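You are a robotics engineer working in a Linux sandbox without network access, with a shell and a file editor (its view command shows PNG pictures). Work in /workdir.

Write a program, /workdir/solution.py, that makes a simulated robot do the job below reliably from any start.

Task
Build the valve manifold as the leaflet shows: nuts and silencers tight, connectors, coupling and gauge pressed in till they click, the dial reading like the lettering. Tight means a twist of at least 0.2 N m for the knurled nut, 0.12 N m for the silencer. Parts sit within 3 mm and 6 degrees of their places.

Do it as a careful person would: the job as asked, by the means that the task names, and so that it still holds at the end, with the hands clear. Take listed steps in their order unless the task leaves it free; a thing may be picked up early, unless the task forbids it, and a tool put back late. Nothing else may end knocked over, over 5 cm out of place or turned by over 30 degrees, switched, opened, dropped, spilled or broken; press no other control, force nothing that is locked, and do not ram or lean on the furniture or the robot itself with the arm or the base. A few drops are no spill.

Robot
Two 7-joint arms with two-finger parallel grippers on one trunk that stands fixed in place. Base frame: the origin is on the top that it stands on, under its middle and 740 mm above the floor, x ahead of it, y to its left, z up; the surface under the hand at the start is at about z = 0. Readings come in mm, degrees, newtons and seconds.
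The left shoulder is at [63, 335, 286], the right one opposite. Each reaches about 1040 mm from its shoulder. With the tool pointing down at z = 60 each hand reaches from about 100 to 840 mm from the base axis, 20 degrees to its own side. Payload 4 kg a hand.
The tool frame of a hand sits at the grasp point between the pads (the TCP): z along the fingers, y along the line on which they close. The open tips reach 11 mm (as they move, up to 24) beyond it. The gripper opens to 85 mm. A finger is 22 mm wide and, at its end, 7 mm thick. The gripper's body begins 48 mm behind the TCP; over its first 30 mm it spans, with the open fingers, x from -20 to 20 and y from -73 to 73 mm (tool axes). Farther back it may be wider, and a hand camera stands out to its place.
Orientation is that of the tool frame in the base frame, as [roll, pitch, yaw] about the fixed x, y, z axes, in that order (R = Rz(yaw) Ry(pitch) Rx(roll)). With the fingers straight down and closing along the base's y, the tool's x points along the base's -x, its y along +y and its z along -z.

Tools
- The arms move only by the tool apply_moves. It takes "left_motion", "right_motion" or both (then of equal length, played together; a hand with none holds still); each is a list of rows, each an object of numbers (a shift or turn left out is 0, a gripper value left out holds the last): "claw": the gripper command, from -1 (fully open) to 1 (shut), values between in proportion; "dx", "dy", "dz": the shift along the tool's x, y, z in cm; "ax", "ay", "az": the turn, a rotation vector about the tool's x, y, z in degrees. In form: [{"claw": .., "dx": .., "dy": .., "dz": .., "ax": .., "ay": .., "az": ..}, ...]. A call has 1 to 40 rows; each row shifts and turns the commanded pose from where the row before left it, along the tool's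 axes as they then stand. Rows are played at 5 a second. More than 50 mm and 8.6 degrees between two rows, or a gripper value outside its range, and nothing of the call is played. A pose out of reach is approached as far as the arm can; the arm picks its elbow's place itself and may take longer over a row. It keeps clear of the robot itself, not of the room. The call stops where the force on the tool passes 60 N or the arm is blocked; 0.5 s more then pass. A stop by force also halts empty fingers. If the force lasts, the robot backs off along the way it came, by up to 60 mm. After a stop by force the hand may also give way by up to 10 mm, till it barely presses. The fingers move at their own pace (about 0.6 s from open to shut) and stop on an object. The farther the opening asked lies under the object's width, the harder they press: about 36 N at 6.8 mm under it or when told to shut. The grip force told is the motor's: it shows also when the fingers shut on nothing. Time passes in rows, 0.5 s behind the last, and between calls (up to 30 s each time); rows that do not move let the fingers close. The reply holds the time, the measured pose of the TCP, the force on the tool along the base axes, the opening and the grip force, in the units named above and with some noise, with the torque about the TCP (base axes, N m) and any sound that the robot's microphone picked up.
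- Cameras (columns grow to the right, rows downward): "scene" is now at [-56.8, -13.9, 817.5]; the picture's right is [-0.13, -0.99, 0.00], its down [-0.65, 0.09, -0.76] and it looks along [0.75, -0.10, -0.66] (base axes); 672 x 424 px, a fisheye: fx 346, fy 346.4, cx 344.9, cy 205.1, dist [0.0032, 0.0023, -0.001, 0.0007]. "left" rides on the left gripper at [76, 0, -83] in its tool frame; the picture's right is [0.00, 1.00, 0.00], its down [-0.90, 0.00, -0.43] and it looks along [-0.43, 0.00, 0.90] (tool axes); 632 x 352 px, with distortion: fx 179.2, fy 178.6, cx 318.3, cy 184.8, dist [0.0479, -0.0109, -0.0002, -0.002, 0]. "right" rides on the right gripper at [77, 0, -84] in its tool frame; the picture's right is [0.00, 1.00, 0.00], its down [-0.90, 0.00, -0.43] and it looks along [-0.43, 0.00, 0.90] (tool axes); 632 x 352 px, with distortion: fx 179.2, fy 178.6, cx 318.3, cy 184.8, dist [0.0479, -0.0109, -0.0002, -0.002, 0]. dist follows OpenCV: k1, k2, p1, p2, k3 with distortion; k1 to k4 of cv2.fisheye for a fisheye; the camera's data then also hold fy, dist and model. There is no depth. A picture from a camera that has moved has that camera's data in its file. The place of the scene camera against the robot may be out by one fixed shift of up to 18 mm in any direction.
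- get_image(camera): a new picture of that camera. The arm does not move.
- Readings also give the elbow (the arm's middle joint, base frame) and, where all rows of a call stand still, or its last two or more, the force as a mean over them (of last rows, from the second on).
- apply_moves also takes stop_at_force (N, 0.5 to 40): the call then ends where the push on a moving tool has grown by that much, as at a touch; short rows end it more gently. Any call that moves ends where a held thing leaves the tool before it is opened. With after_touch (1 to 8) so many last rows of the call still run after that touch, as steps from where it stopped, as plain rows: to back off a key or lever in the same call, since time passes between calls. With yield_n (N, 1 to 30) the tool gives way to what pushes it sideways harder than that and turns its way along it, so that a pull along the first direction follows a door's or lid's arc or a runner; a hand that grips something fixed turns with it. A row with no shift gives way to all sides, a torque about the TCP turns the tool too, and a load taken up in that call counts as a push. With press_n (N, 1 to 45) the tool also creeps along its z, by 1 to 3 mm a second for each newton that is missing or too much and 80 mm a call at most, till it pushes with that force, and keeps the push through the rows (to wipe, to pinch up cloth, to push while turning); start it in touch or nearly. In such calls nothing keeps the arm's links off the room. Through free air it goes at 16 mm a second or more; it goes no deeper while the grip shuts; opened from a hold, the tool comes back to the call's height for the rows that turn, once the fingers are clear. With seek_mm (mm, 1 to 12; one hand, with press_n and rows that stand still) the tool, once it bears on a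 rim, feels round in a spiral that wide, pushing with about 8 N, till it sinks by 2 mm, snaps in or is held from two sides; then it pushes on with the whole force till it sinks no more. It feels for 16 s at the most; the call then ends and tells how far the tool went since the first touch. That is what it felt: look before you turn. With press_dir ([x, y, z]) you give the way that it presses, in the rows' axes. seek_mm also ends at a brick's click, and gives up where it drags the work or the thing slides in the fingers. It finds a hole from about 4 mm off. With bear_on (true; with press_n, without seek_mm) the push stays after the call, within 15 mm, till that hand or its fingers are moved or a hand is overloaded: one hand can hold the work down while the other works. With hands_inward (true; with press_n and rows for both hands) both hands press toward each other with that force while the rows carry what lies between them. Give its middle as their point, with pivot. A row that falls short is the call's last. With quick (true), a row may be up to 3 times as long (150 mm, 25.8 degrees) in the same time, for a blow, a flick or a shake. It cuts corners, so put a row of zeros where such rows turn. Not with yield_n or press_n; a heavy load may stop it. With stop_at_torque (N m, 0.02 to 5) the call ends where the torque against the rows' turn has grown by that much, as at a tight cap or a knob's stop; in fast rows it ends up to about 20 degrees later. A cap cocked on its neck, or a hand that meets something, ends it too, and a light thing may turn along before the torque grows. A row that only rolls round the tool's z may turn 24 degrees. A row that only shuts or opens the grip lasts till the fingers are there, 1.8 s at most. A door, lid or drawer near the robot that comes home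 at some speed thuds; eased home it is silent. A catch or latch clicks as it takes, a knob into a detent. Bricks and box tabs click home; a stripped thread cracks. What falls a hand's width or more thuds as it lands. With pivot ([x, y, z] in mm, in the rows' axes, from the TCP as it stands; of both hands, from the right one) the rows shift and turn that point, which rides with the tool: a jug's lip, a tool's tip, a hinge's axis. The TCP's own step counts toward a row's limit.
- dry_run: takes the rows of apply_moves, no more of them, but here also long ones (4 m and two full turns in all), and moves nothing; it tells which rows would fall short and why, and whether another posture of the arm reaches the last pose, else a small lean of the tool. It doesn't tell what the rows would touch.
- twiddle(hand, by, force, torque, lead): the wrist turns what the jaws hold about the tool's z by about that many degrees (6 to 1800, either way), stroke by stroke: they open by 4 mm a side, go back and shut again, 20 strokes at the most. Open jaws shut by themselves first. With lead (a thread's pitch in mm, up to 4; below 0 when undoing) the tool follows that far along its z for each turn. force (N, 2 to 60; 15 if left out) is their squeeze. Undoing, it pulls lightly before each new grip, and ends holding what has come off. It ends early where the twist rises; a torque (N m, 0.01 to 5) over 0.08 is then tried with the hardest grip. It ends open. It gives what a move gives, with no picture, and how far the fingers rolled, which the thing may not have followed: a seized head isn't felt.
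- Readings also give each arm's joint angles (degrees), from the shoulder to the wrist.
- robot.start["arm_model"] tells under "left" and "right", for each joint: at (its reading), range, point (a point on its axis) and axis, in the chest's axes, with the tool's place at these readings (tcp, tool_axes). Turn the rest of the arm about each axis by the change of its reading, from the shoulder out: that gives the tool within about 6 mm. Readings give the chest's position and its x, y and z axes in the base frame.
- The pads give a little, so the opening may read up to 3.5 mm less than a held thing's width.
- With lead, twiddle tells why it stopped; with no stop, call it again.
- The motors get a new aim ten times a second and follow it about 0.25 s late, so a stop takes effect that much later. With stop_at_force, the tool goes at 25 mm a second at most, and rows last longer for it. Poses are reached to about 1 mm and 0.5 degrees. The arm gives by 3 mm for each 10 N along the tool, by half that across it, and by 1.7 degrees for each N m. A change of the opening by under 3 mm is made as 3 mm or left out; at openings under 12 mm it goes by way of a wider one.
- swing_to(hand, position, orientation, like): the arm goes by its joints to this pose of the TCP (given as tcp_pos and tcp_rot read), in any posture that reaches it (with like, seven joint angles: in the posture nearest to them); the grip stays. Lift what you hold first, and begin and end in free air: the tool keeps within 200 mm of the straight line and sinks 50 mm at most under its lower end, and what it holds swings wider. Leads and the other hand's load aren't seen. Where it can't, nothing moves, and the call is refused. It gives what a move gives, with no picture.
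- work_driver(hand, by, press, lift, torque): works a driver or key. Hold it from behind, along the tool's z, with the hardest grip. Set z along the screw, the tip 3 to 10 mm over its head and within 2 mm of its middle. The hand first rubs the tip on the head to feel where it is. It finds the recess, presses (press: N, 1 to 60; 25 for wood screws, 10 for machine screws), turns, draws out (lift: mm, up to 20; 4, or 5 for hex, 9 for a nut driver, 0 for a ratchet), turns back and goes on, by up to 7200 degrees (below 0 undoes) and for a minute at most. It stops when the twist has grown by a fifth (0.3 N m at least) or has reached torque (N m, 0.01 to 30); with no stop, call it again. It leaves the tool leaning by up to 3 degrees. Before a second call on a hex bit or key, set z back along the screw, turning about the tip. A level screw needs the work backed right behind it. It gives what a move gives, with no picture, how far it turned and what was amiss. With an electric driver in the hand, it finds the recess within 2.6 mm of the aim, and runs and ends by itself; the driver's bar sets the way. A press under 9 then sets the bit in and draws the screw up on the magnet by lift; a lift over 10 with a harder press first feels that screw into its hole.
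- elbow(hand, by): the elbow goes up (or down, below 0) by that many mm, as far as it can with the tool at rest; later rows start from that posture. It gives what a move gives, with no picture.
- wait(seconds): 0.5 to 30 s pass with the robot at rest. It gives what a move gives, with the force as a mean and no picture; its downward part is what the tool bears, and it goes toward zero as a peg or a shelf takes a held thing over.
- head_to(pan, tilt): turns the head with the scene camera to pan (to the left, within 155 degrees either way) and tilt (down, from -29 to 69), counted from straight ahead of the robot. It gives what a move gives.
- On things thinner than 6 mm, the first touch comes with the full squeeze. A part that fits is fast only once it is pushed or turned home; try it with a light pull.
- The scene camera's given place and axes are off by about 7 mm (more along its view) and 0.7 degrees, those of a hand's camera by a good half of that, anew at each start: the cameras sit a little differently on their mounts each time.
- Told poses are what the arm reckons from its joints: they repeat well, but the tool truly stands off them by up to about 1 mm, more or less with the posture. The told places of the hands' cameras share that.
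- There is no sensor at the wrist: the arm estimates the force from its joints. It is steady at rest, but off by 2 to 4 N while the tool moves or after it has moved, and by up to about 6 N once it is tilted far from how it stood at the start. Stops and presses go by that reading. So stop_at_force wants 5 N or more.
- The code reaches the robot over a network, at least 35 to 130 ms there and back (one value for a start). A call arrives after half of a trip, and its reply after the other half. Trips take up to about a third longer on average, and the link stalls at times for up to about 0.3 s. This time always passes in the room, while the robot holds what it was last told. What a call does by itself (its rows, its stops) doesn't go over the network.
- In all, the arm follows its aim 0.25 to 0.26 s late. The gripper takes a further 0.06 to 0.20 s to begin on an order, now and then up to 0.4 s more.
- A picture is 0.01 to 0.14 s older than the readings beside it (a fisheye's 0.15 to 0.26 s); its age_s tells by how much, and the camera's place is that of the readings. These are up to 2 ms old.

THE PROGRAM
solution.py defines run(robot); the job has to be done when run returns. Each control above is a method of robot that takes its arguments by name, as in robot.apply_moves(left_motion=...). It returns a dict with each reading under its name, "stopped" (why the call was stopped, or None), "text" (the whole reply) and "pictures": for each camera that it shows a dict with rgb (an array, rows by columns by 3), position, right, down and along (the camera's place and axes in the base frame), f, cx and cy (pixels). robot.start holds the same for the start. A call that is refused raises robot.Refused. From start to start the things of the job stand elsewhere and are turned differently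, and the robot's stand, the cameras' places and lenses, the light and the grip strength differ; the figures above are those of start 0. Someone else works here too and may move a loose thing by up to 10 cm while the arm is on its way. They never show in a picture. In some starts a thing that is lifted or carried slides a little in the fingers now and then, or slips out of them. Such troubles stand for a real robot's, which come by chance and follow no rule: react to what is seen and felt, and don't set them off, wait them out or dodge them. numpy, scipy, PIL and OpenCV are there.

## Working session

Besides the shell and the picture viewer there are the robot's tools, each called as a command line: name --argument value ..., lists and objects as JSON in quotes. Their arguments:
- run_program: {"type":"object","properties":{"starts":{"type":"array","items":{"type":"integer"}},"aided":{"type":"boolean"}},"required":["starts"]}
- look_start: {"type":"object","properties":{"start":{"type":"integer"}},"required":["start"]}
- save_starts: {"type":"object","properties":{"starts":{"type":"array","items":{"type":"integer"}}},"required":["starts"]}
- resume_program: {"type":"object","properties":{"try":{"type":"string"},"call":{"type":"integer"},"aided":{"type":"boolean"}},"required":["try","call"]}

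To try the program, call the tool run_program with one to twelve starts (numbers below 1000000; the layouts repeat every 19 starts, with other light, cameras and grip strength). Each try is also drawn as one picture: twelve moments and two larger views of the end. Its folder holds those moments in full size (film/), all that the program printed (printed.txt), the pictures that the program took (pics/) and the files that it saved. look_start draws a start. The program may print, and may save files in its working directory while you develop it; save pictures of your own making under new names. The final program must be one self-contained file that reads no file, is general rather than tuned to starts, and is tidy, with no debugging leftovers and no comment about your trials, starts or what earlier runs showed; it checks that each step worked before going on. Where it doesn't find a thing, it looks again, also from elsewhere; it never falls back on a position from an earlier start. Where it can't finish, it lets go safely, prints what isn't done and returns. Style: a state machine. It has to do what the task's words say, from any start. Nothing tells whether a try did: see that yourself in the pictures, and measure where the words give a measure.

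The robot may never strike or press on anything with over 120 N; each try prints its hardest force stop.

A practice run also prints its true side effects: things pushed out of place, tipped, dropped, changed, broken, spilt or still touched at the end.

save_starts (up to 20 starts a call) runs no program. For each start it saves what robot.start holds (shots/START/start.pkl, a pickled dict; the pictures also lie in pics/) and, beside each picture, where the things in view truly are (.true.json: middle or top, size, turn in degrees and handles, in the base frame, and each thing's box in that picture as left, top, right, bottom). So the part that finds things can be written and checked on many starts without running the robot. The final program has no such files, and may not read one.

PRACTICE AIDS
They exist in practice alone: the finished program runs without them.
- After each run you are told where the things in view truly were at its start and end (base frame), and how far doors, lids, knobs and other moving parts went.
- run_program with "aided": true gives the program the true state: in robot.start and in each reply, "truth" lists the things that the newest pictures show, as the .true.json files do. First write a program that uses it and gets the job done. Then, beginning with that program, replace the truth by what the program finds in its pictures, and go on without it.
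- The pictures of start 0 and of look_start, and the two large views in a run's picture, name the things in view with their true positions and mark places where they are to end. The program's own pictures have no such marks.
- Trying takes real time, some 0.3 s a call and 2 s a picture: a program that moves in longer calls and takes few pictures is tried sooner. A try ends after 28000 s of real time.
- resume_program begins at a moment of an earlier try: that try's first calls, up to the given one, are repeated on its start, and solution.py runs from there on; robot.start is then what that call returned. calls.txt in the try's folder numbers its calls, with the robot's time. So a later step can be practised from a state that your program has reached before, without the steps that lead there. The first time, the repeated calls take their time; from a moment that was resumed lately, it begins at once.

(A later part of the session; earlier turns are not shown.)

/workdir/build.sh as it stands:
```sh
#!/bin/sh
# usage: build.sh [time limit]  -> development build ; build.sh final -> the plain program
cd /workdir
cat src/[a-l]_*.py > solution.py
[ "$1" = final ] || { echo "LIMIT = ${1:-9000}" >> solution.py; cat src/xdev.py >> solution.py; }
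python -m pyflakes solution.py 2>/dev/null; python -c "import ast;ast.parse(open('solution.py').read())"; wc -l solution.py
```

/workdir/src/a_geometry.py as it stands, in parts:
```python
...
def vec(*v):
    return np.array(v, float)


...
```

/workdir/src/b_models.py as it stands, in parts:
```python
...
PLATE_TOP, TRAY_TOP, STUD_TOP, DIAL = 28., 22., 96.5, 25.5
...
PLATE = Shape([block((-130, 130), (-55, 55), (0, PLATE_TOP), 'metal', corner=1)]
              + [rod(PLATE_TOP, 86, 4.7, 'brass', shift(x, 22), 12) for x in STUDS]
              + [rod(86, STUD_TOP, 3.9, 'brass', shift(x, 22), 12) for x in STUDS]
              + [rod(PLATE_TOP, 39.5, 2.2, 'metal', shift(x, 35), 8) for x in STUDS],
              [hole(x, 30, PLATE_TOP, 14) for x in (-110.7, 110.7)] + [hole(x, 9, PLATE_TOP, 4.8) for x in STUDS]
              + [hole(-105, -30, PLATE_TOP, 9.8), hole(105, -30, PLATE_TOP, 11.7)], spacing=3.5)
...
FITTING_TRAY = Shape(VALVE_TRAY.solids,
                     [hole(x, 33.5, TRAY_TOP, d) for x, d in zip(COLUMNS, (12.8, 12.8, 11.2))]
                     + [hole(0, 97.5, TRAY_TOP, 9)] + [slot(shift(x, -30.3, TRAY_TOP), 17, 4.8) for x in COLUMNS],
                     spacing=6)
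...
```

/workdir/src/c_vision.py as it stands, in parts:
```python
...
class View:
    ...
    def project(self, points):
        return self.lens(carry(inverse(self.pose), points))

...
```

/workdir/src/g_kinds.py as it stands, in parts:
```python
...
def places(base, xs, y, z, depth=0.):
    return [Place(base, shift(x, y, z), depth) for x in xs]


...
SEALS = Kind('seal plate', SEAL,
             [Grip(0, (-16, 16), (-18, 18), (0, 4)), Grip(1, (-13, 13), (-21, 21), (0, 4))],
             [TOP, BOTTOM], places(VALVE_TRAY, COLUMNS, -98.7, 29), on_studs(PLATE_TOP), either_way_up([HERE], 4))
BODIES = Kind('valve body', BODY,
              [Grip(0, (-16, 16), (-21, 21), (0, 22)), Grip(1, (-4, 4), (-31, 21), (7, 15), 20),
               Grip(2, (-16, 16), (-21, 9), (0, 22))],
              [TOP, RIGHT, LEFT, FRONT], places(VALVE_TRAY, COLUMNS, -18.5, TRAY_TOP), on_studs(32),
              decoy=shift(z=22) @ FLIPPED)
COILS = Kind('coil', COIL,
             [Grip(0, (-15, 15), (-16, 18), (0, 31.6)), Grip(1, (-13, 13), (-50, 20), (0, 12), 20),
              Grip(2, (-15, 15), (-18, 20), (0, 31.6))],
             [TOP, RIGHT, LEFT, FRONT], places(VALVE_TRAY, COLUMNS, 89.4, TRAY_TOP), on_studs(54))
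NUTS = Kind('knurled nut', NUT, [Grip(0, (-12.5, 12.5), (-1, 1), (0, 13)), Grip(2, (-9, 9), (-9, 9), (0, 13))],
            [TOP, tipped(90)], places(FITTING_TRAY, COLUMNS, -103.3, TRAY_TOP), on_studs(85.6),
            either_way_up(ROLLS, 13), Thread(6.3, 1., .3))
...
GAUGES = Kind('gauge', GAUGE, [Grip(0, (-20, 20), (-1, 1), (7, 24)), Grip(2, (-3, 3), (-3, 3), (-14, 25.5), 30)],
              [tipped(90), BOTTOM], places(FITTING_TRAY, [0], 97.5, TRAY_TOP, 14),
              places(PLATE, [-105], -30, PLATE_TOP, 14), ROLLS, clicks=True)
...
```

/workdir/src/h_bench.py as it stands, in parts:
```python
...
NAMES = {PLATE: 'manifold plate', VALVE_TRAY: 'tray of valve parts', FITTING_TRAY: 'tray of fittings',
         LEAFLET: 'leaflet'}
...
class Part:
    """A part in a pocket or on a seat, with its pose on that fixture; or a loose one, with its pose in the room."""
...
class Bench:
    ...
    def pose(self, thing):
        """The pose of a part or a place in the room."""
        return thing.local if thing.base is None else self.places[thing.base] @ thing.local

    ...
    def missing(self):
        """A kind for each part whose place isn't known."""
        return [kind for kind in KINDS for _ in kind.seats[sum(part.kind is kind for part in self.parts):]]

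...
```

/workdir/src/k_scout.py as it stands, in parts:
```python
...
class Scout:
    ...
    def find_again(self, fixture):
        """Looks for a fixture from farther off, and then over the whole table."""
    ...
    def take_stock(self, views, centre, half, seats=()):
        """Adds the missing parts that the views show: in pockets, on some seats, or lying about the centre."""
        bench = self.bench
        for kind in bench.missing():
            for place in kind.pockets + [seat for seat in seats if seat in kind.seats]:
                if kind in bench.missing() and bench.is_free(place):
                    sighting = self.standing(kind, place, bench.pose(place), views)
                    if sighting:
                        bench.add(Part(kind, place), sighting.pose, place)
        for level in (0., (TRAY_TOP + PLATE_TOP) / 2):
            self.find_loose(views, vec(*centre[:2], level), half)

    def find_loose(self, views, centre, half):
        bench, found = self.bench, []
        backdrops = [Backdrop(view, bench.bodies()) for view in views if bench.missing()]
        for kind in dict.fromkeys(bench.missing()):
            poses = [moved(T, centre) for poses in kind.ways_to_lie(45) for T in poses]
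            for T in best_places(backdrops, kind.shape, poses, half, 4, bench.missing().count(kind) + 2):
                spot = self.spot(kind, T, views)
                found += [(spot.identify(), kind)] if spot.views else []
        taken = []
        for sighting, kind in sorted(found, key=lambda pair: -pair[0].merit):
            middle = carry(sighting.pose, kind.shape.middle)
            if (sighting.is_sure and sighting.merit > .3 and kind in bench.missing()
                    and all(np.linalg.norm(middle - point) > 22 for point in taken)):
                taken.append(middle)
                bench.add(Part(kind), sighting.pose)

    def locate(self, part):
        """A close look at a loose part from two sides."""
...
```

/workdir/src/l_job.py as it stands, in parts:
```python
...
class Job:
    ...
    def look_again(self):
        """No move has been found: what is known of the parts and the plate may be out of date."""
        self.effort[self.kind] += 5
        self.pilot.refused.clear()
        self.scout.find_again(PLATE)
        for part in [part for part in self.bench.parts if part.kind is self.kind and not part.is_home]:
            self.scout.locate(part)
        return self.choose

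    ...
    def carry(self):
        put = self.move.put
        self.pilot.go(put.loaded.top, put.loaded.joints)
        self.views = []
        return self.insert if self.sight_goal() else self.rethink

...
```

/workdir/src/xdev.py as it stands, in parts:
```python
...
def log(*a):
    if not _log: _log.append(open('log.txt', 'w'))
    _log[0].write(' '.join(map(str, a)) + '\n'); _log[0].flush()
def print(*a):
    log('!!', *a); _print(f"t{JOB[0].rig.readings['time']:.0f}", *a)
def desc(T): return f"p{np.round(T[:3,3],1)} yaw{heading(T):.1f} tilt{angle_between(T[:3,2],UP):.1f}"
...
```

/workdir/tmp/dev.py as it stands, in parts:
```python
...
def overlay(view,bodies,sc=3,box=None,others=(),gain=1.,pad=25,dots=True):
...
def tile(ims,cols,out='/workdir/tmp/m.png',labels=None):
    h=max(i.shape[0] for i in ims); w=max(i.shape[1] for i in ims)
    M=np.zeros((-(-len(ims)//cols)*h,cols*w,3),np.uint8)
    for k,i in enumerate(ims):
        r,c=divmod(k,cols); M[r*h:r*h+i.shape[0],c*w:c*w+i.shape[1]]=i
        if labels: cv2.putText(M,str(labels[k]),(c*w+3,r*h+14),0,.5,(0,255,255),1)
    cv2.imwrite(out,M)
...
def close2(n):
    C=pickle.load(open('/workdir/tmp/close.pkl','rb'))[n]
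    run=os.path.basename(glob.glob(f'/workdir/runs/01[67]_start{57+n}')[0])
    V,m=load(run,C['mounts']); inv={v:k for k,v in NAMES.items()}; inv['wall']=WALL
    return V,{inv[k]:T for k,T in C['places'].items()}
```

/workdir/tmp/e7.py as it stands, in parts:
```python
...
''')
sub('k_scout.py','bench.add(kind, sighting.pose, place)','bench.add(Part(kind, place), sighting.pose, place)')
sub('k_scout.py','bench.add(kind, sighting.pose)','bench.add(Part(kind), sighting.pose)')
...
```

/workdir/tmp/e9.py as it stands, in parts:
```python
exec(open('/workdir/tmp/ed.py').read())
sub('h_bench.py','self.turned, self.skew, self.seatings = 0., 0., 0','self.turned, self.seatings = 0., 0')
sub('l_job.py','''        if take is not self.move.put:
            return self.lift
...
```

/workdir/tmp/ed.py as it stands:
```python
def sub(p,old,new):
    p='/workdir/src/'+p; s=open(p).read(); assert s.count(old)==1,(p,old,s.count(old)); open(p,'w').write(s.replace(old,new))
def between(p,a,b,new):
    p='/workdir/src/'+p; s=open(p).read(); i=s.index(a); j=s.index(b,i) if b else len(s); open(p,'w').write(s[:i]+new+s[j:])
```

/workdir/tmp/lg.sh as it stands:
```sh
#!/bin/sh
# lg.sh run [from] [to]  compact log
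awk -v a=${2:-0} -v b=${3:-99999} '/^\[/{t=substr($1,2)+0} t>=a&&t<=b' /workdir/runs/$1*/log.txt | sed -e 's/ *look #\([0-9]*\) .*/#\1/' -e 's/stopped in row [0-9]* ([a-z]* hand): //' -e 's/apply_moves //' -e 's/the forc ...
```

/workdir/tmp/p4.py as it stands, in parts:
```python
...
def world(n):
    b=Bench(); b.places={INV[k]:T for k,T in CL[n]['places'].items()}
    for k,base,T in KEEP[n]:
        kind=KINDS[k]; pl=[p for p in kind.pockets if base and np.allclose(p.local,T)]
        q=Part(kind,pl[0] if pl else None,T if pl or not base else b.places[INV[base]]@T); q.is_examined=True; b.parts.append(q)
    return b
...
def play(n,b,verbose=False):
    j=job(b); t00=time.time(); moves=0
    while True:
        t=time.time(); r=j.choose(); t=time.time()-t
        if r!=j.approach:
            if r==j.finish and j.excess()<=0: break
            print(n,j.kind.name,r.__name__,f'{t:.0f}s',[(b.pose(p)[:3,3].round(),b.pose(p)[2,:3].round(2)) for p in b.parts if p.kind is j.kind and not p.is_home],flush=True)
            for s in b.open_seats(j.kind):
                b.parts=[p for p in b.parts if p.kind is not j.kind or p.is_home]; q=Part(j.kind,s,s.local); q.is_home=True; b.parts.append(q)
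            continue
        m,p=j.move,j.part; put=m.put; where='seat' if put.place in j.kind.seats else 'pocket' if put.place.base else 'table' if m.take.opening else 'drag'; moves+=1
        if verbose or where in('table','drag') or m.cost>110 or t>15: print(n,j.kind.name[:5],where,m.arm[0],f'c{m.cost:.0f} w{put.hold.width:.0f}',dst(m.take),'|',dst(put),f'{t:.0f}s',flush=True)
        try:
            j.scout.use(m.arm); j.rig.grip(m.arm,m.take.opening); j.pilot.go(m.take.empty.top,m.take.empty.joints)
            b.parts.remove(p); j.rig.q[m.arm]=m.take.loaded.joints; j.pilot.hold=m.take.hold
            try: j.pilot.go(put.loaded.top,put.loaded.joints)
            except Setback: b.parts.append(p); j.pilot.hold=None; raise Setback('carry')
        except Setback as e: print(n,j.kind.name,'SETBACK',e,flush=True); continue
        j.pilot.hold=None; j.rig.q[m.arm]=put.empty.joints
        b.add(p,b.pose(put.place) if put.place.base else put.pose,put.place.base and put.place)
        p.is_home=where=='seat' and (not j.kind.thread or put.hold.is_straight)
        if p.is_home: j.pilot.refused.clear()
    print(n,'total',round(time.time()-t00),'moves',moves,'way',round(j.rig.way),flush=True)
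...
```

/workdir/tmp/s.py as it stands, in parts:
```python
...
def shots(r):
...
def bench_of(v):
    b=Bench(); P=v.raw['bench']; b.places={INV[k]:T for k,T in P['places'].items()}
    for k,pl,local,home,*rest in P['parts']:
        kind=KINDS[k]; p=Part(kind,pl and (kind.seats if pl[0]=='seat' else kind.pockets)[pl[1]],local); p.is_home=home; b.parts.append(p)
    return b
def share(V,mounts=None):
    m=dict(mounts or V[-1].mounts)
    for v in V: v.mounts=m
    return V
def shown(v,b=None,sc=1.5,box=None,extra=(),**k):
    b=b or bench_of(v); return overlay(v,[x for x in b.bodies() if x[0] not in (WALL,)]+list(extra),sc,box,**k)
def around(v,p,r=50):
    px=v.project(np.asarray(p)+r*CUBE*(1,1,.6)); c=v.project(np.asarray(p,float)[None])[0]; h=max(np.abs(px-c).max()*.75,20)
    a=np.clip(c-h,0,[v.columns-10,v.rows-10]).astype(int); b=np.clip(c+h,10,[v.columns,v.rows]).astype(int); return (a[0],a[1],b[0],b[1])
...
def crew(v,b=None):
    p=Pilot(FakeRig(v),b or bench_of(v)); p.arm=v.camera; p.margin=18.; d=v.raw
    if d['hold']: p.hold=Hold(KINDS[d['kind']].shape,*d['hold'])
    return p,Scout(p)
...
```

```bash
cd /workdir; W=220 tmp/lg.sh 023_start81 1560 2400 | cut -c1-240 | head -60
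```

```text
[1566s carry|#110| hold [-0.1 0.9 -0.2 0.6 0.8 0.1] | faith1063
[1570s insert|#111| hold [0.2 -0.2 0.1 0.1 0.1 0.1] | faith1167| c761 z99.0 w23.9 stop:force | feel short8.9 miss[0.2 -0.5] h6.8
[1576s press| c762 {'press_n': 28.0, 'seek_mm': 4} z93.7 w23.9 stop:it sank and bears again, or is held from heard:snap | pressed h1.5 off[0.2 0.8]
[1585s release| add connector p[212. 54.2 65.9] yaw-128.9 tilt0.0 placed|#112
[1589s verify| standing connector c0.8 m0.82 [-0.7 -0.2 0.3 0.4 -0.6 -0.1]| -> HOME
[1589s choose| PLAN left c100 w38 table | lean30v sl0 op14 at[454. -323. 12.] | lean30v sl0 op14 at[507. 331. 12.] cpu19
[1589s approach|#113| part c1.9 m0.88 [0 0 0.1 0.3 0 0 ]| faith197|#114| part c1.1 m0.89 [0 0.1 0.1 0.7 0 0 ]| faith233
[1620s grasp| feel short-0.8 miss[0.4 0.4] | grip 38.0
[1629s carry|#115| hold [0.3 0.8 0.1 -0.1 0.1 0 ] | faith311
[1640s insert|#116| hold [-0.1 0. 0 -0.1 -0.2 0. ] | faith388| feel short1.6 miss[0.5 0.5] h-0.3
[1647s release| add connector p[506.8 331. 12. ] yaw-90.0 tilt90.0 loose|#117
[1652s choose| PLAN left c63 w38 pocket | lean60^ sl0 op14 at[507. 331. 12.] | lean30v sl0 op14 at[246. -190. 22.] cpu0
[1652s approach|#118| part c2.2 m0.82 [0 0.6 0.9 1. 0 0 ]| faith407|#119| part c2.2 m0.81 [0 -0.1 0.2 0.1 0. 0 ]| faith466
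[1668s grasp| feel short-0.1 miss[0.3 -0.2] | grip 38.3
[1677s carry|#120| hold [0.8 0.2 0.3 -0.5 -0.4 0. ] | faith558| refit tings m1.00 d[0.6 -0.5 0.1]
[1687s insert|#121| hold [0.9 -0.2 0.3 -0.7 0.2 0.1] | faith645| feel short3.0 miss[-0.2 0.4] h0.8
[1694s release| add connector p[245.2 -190.9 21.8] yaw-90.0 tilt0.0 placed|#122
[1698s verify| standing connector c1.4 m0.96 [-0.1 0. 0.4 -0.5 0. -1.7]| -> standing
[1698s choose| PLAN left c11 w24 seat | lean0v sl0 op14 at[245. -191. 22.] | lean0v sl0 op14 at[249. 100. 66.] cpu0
[1698s approach|#123| part c1.4 m0.84 [0.6 -0.1 0 0. 0. -0.3]| faith724|#124| part c1.1 m0.79 [-0.1 0. 0 0. 0 0.1]| faith836
[1708s grasp| feel short-0.4 miss[-0.2 0.1] | grip 23.9
[1717s carry|#125| hold [-0.4 0.3 -0.2 0 0.4 0. ] | faith959
[1721s insert|#126| hold [-0.3 -0.1 -0.1 0. 0.3 0. ] | faith1079| refit plate m0.76 d[0.2 -0.1 0. ]| c843 z99.6 w23.9 stop:force | feel short10.6 miss[-0.3 0. ] h8.4
[1726s press| c844 {'press_n': 28.0, 'seek_mm': 4} z92.5 w23.9 stop:it sank and bears again, or is held from heard:snap | pressed h1.3 off[-0.3 0.2]
[1730s release| add connector p[248.2 99.4 65.9] yaw-128.9 tilt0.0 placed|#127
[1735s verify| refit plate m0.78 d[-0.2 0. 0 ]| standing connector c1.1 m0.81 [0.1 -0.1 0.3 0.2 0.1 -0.2]| -> HOME
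[1735s search|#128|#129| refit tings m1.00 d[0. -0.3 0.1]| identify gauge c0.8 m0.23 M1.08 p[205.5 -77. 20. ] yaw28.5 tilt23.7| identify gauge c0.7 m0.78 M1.30 p[435. -264.8 17.3] yaw88.8 tilt83.1| add gauge p[435. -264.
[1748s examine|#130|#131| identify gauge c0.6 m0.67 M1.01 p[434.4 -264.4 20.1] yaw85.5 tilt90.0| add gauge p[434.4 -264.4 20.1] yaw85.5 tilt90.0 loose
[1761s look_again|#132|#133|#134| refit tings m1.00 d[-0.1 -0.1 0. ]| identify gauge c0.6 m0.64 M1.01 p[434.9 -264.2 20.1] yaw85.6 tilt90.0| add gauge p[434.9 -264.2 20.1] yaw85.6 tilt90.0 loose
[1807s look_again|#135|#136|#137| identify gauge c0.5 m0.72 M1.03 p[434.3 -264.3 20.1] yaw85.7 tilt90.0| add gauge p[434.3 -264.3 20.1] yaw85.7 tilt90.0 loose
[1854s look_again|#138|#139|#140| refit tings m1.00 d[0. 0 0.]| identify gauge c0.5 m0.62 M0.94 p[434.9 -264.3 20.1] yaw85.5 tilt90.0| add gauge p[434.9 -264.3 20.1] yaw85.5 tilt90.0 loose
[1901s finish|!! Not done: 1 x gauge|!! Not done: 1 x coupling|END 1911.0
```

```bash
cd /workdir; cat > tmp/r3.py <<'E'
exec(open('/workdir/tmp/p4.py').read().split("if __name__")[0])
S=shots('023_start81'); v=S[132]; p,sc=crew(v); b=p.bench; p.hold=None
part=[q for q in b.parts if q.kind is GAUGES and not q.is_home][0]
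print({NAMES.get(f,'wall'):desc(T) for f,T in b.places.items()})
print(b.pose(part).round(2)); print([ (q.kind.name,b.pose(q)[:3,3].round()) for q in b.parts if not q.is_home])
w=world(5); print([w.pose(q).round(2) for q in w.parts if q.kind is GAUGES])
ims=[shown(S[i],b,400,around(S[i],(435,-264,15),70)) for i in (128,130,131,133,134,136)]
tile(ims,3)
E
python tmp/r3.py
```

```text
{'leaflet': 'p[460.84  43.02   0.01] yaw-91.19 tilt0.00', 'tray of valve parts': 'p[279.08 396.15  -0.03] yaw-93.70 tilt0.04', 'manifold plate': 'p[222.78  45.64  -0.07] yaw-128.91 tilt0.03', 'tray of fittings': 'p[ 275.69 -250.96   -0.24] yaw-90.02 tilt0.02', 'wall': 'p[682.8   38.42   0.01] yaw-91.19 tilt0.00'}
[[   0.08   -0.      1.    434.4 ]
 [   1.      0.     -0.08 -264.35]
 [  -0.      1.      0.     20.06]
 [   0.      0.      0.      1.  ]]
[('coupling', array([ 451., -266.,   25.])), ('gauge', array([ 434., -264.,   20.]))]
[array([[   0.09,   -0.  ,    1.  ,  433.74],
       [   1.  ,    0.  ,   -0.09, -264.12],
       [  -0.  ,    1.  ,    0.  ,   20.06],
       [   0.  ,    0.  ,    0.  ,    1.  ]])]
```

View /workdir/tmp/m.png

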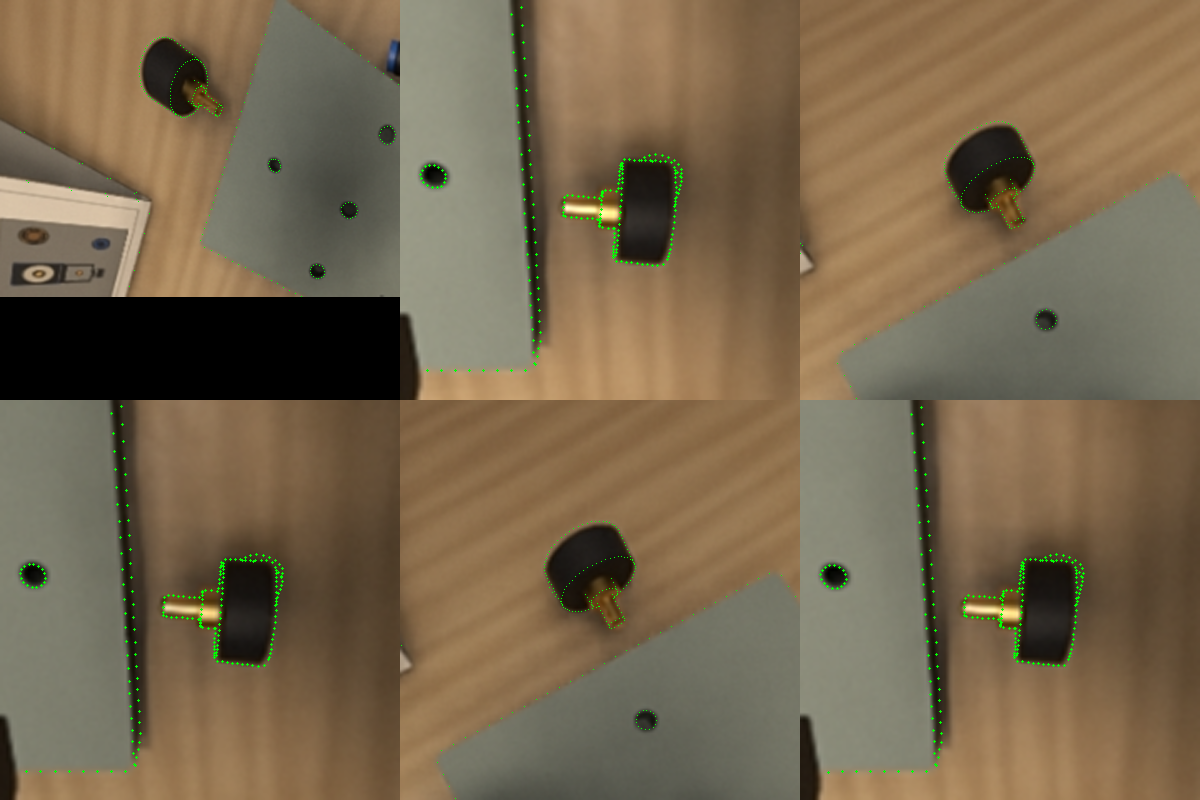

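```bash
cd /workdir; awk '/ inspect /,/ choose /' runs/023_start81/log.txt | grep "identify\|add\|missing" | cut -c1-140; for r in runs/02[13]_*; do echo $r $(grep -m1 missing $r/log.txt); done
```

```text
    add silencer p[ 308.7 -189.    22.8] yaw-90.0 tilt0.1 placed
    add silencer p[ 308.6 -250.2   23.3] yaw-90.0 tilt0.1 placed
    add connector p[ 244.7 -189.2   21.9] yaw-91.0 tilt0.2 placed
    identify connector c1.9 m0.90 M2.69 p[ 453.2 -322.9   12. ] yaw28.7 tilt90.0
    identify connector c1.7 m0.85 M2.42 p[ 442.7 -212.6   12. ] yaw-38.4 tilt90.0
    identify connector c0.4 m0.36 M0.63 p[ 333.6 -358.5   12. ] yaw73.7 tilt90.0
    identify connector c0.5 m0.54 M0.89 p[ 436.4 -261.1   12. ] yaw-6.3 tilt90.0
    identify gauge c1.3 m0.28 M1.34 p[ 447.  -330.5   11. ] yaw-106.5 tilt49.3
    identify gauge c1.0 m0.32 M1.37 p[ 456.  -192.6   10.6] yaw-21.1 tilt50.2
    identify gauge c0.9 m0.72 M1.39 p[ 432.9 -264.9   20.1] yaw91.1 tilt90.0
    identify coupling c1.9 m0.44 M1.52 p[ 451.4 -265.7   24.9] yaw150.0 tilt145.1
    identify coupling c1.0 m0.44 M1.30 p[ 439.2 -325.7    9.1] yaw12.9 tilt90.0
    identify coupling c1.4 m0.42 M1.52 p[ 443.5 -202.2   22.3] yaw176.5 tilt138.7
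    add connector p[ 453.2 -322.9   12. ] yaw28.7 tilt90.0 loose
    add connector p[ 442.7 -212.6   12. ] yaw-38.4 tilt90.0 loose
    add coupling p[ 451.4 -265.7   24.9] yaw150.0 tilt145.1 loose
   missing ['gauge']
runs/021_start76 missing []
runs/021_start78 missing []
runs/021_start82 missing ['gauge']
runs/021_start84 missing []
runs/023_start77 missing []
runs/023_start80 missing []
runs/023_start81 missing ['gauge']
runs/023_start83 missing []
```

```bash
cd /workdir; python - <<'E'
exec(open('tmp/ed.py').read())
sub('k_scout.py','''        for level in (0., (TRAY_TOP + PLATE_TOP) / 2):
            self.find_loose(views, vec(*centre[:2], level), half)

    def find_loose(self, views, centre, half):
''','''        for least_match, level in itertools.product((.6, 0.), (0., (TRAY_TOP + PLATE_TOP) / 2)):
            self.find_loose(views, vec(*centre[:2], level), half, least_match)

    def find_loose(self, views, centre, half, least_match):
''')
sub('k_scout.py','key=lambda pair: -pair[0].merit):','key=lambda pair: -pair[0].merit - 2 * pair[0].match):')
sub('k_scout.py','''            if (sighting.is_sure and sighting.merit > .3 and kind in bench.missing()
''','''            if (sighting.is_sure and sighting.merit > .3 and sighting.match > least_match and kind in bench.missing()
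''')
sub('l_job.py','''        """No move has been found: what is known of the parts and the plate may be out of date."""
        self.effort[self.kind] += 5
        self.pilot.refused.clear()
        self.scout.find_again(PLATE)
        for part in [part for part in self.bench.parts if part.kind is self.kind and not part.is_home]:
            self.scout.locate(part)
''','''        """No move has been found: what is known of the plate, the parts and those in their way may be wrong."""
        self.effort[self.kind] += 5
        self.pilot.refused.clear()
        self.scout.find_again(PLATE)
        parts = [part for part in self.bench.parts if not part.is_home and (part.kind is self.kind or not part.place)]
        for part in sorted(parts, key=lambda part: part.kind is self.kind):
            self.scout.locate(part)
''')
E
cat > tmp/f6.py <<'E'
exec(open('/workdir/tmp/p4.py').read().split("if __name__")[0])
def stock(V,places):
    b=Bench(); b.places=dict(places); b.parts=[Part(kind, place, place.local) for kind in (SEALS, BODIES, COILS, NUTS) for place in kind.pockets]
    sc=Scout.__new__(Scout); sc.bench=b; t=time.time(); sc.take_stock(V,b.places[FITTING_TRAY][:3,3],260); return b,time.time()-t
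def report(name,n,b,t):
    w=world(n); out=[]
    for q in b.parts[12:]:
        m=carry(b.pose(q),q.kind.shape.middle); d=min([np.linalg.norm(m-carry(w.pose(r),r.kind.shape.middle)) for r in w.parts if r.kind is q.kind]+[999])
        if d>8: out.append(f'{q.kind.name}@{m.round()} off{d:.0f}')
    print(name,n,f'{t:.0f}s','odd',out,'missing',[k.name for k in b.missing()],flush=True)
if sys.argv[1]=='a':
  for n in range(19):
    V,P=close2(n); V=[v for v in V if v.camera!='scene']; report('old',n,*stock(V,P))
else:
  for run in ('021_start76','021_start78','021_start82','021_start84','023_start77','023_start80','023_start81','023_start83'):
    S=shots(run); I=[i for i in range(20) if S[i].tag=='inspect']; nxt=S[I[-1]+1]; V=share([S[i] for i in I],nxt.mounts)
    report(run,int(run[-2:])%19,*stock(V,bench_of(nxt).places))
E
export OMP_NUM_THREADS=1; (timeout 560 python tmp/f6.py a > tmp/p4a.txt 2>&1 &); timeout 560 python tmp/f6.py b; sleep 200; cat tmp/p4a.txt
```

```text
021_start76 0 17s odd [] missing []
021_start78 2 13s odd [] missing []
021_start82 6 34s odd ['connector@[126. -25.  19.] off13'] missing []
021_start84 8 15s odd [] missing []
023_start77 1 14s odd [] missing []
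023_start80 4 14s odd [] missing []
023_start81 5 18s odd [] missing []
023_start83 7 15s odd [] missing []
old 0 18s odd [] missing []
old 1 18s odd [] missing []
old 2 14s odd [] missing []
old 3 13s odd [] missing []
old 4 15s odd [] missing []
old 5 18s odd [] missing []
old 6 46s odd ['coupling@[126. -30.  20.] off255', 'connector@[128. -28.  19.] off13'] missing []
old 7 16s odd [] missing []
old 8 13s odd [] missing []
old 9 14s odd [] missing ['coupling']
old 10 18s odd [] missing []
old 11 20s odd [] missing []
old 12 21s odd [] missing []
old 13 23s odd [] missing []
old 14 15s odd [] missing []
old 15 21s odd [] missing []
old 16 4s odd [] missing []
old 17 10s odd ['connector@[ 340. -394.   12.] off8'] missing []
old 18 9s odd [] missing []
```

```bash
cd /workdir; cat > tmp/end.py <<'E'
exec(open('/workdir/tmp/s.py').read())
ims=[];lab=[]
for run in sorted(glob.glob(f'/workdir/runs/{sys.argv[1]}*')):
    name=os.path.basename(run); S=shots(name); I=[i for i in range(len(S)) if S[i].tag=='check_all'][:2] or [len(S)-2,len(S)-1]
    for i in I:
        v=S[i]; P=bench_of(v).places[PLATE]; px=v.project(carry(P,np.array([(x,y,z) for x in(-135,135) for y in(-60,60) for z in(0,100)])))
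        a=np.clip(px.min(0),0,[v.columns-20,v.rows-20]).astype(int); b=np.clip(px.max(0),20,[v.columns,v.rows]).astype(int)
        ims.append(overlay(v,[],320,(a[0],a[1],b[0],b[1]),dots=False,gain=1.25)); lab.append(name[4:])
    L=open(run+'/log.txt').read().splitlines()
    print(name,'END',L[-1][4:],'snaps',sum('heard:snap' in l for l in L),'tight',sum('rose to the torque' in l for l in L),'dial',[l.split()[-1] for l in L if 'needle' in l][-2:],'setbacks',sum('Setback' in l for l in L),'backoff',sum('] back_off' in l for l in L),'rethink',sum('] rethink' in l for l in L),'search',sum('] search' in l for l in L),'flip',sum('FLIP' in l for l in L),'thud',sum('thud' in l for l in L))
tile(ims,4,labels=lab)
E
python tmp/end.py 023; ./build.sh 3600
```

```text
023_start77 END 1952.6 snaps 5 tight 5 dial ['0.0', '0.0'] setbacks 0 backoff 0 rethink 0 search 0 flip 0 thud 0
023_start80 END 1915.8 snaps 5 tight 5 dial ['-1.0', '0.0'] setbacks 0 backoff 1 rethink 1 search 0 flip 0 thud 0
023_start81 END 1911.0 snaps 3 tight 5 dial [] setbacks 0 backoff 0 rethink 0 search 1 flip 0 thud 0
023_start83 END 1902.6 snaps 5 tight 5 dial ['0.0', '0.0'] setbacks 0 backoff 1 rethink 2 search 0 flip 1 thud 0
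2763 solution.py
```

```bash
cd /workdir && ls runs | tail -20 && cat build.sh && cat tmp/lg.sh && wc -l src/*.py
```

```text
018_start3
018_start4
018_start6
019_start0
019_start3
019_start6
019_start8
020_start3
021_start76
021_start78
021_start82
021_start84
022_start77
022_start80
022_start81
022_start83
023_start77
023_start80
023_start81
023_start83
#!/bin/sh
# usage: build.sh [time limit]  -> development build ; build.sh final -> the plain program
cd /workdir
cat src/[a-l]_*.py > solution.py
[ "$1" = final ] || { echo "LIMIT = ${1:-9000}" >> solution.py; cat src/xdev.py >> solution.py; }
python -m pyflakes solution.py 2>/dev/null; python -c "import ast;ast.parse(open('solution.py').read())"; wc -l solution.py
#!/bin/sh
# lg.sh run [from] [to]  compact log
awk -v a=${2:-0} -v b=${3:-99999} '/^\[/{t=substr($1,2)+0} t>=a&&t<=b' /workdir/runs/$1*/log.txt | sed -e 's/ *look #\([0-9]*\) .*/#\1/' -e 's/stopped in row [0-9]* ([a-z]* hand): //' -e 's/apply_moves //' -e 's/the force on the tool changed.* heard/force heard/' -e 's/  */ /g' -e 's/\[ /[/g' -e "s/{'by': [^}]*}//g" -e 's/ stop:None//' -e 's/ heard:None//' -e "s/{'stop_at_force': 7.0} //" -e 's/ F\[[^]]*\]//' -e 's/ nominal [0-9.]*//' -e 's/ arc(0, 168)//g' -e 's/-0\. /0 /g; s/-0\.\]/0]/g' | grep -v '^ refit [a-z]* m0.[89][0-9] d\[-*0[.0-9]* -*0[.0-9]* -*0[.0-9]* *\]' | awk '/^\[/{if(l)print l; l=$1" "$3; next} {l=l"|"$0} END{print l}' | grep -v '^\[[0-9]*s \(lift\|choose\)$' | cut -c1-${W:-330}
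   305 src/a_geometry.py
    60 src/b_models.py
   231 src/c_vision.py
   128 src/d_arms.py
    85 src/e_rig.py
   179 src/f_search.py
   119 src/g_kinds.py
   210 src/g_plan.py
   106 src/g_sight.py
   131 src/h_bench.py
   300 src/i_planner.py
   137 src/j_pilot.py
   206 src/k_scout.py
   450 src/l_job.py
   115 src/xdev.py
  2762 total
```

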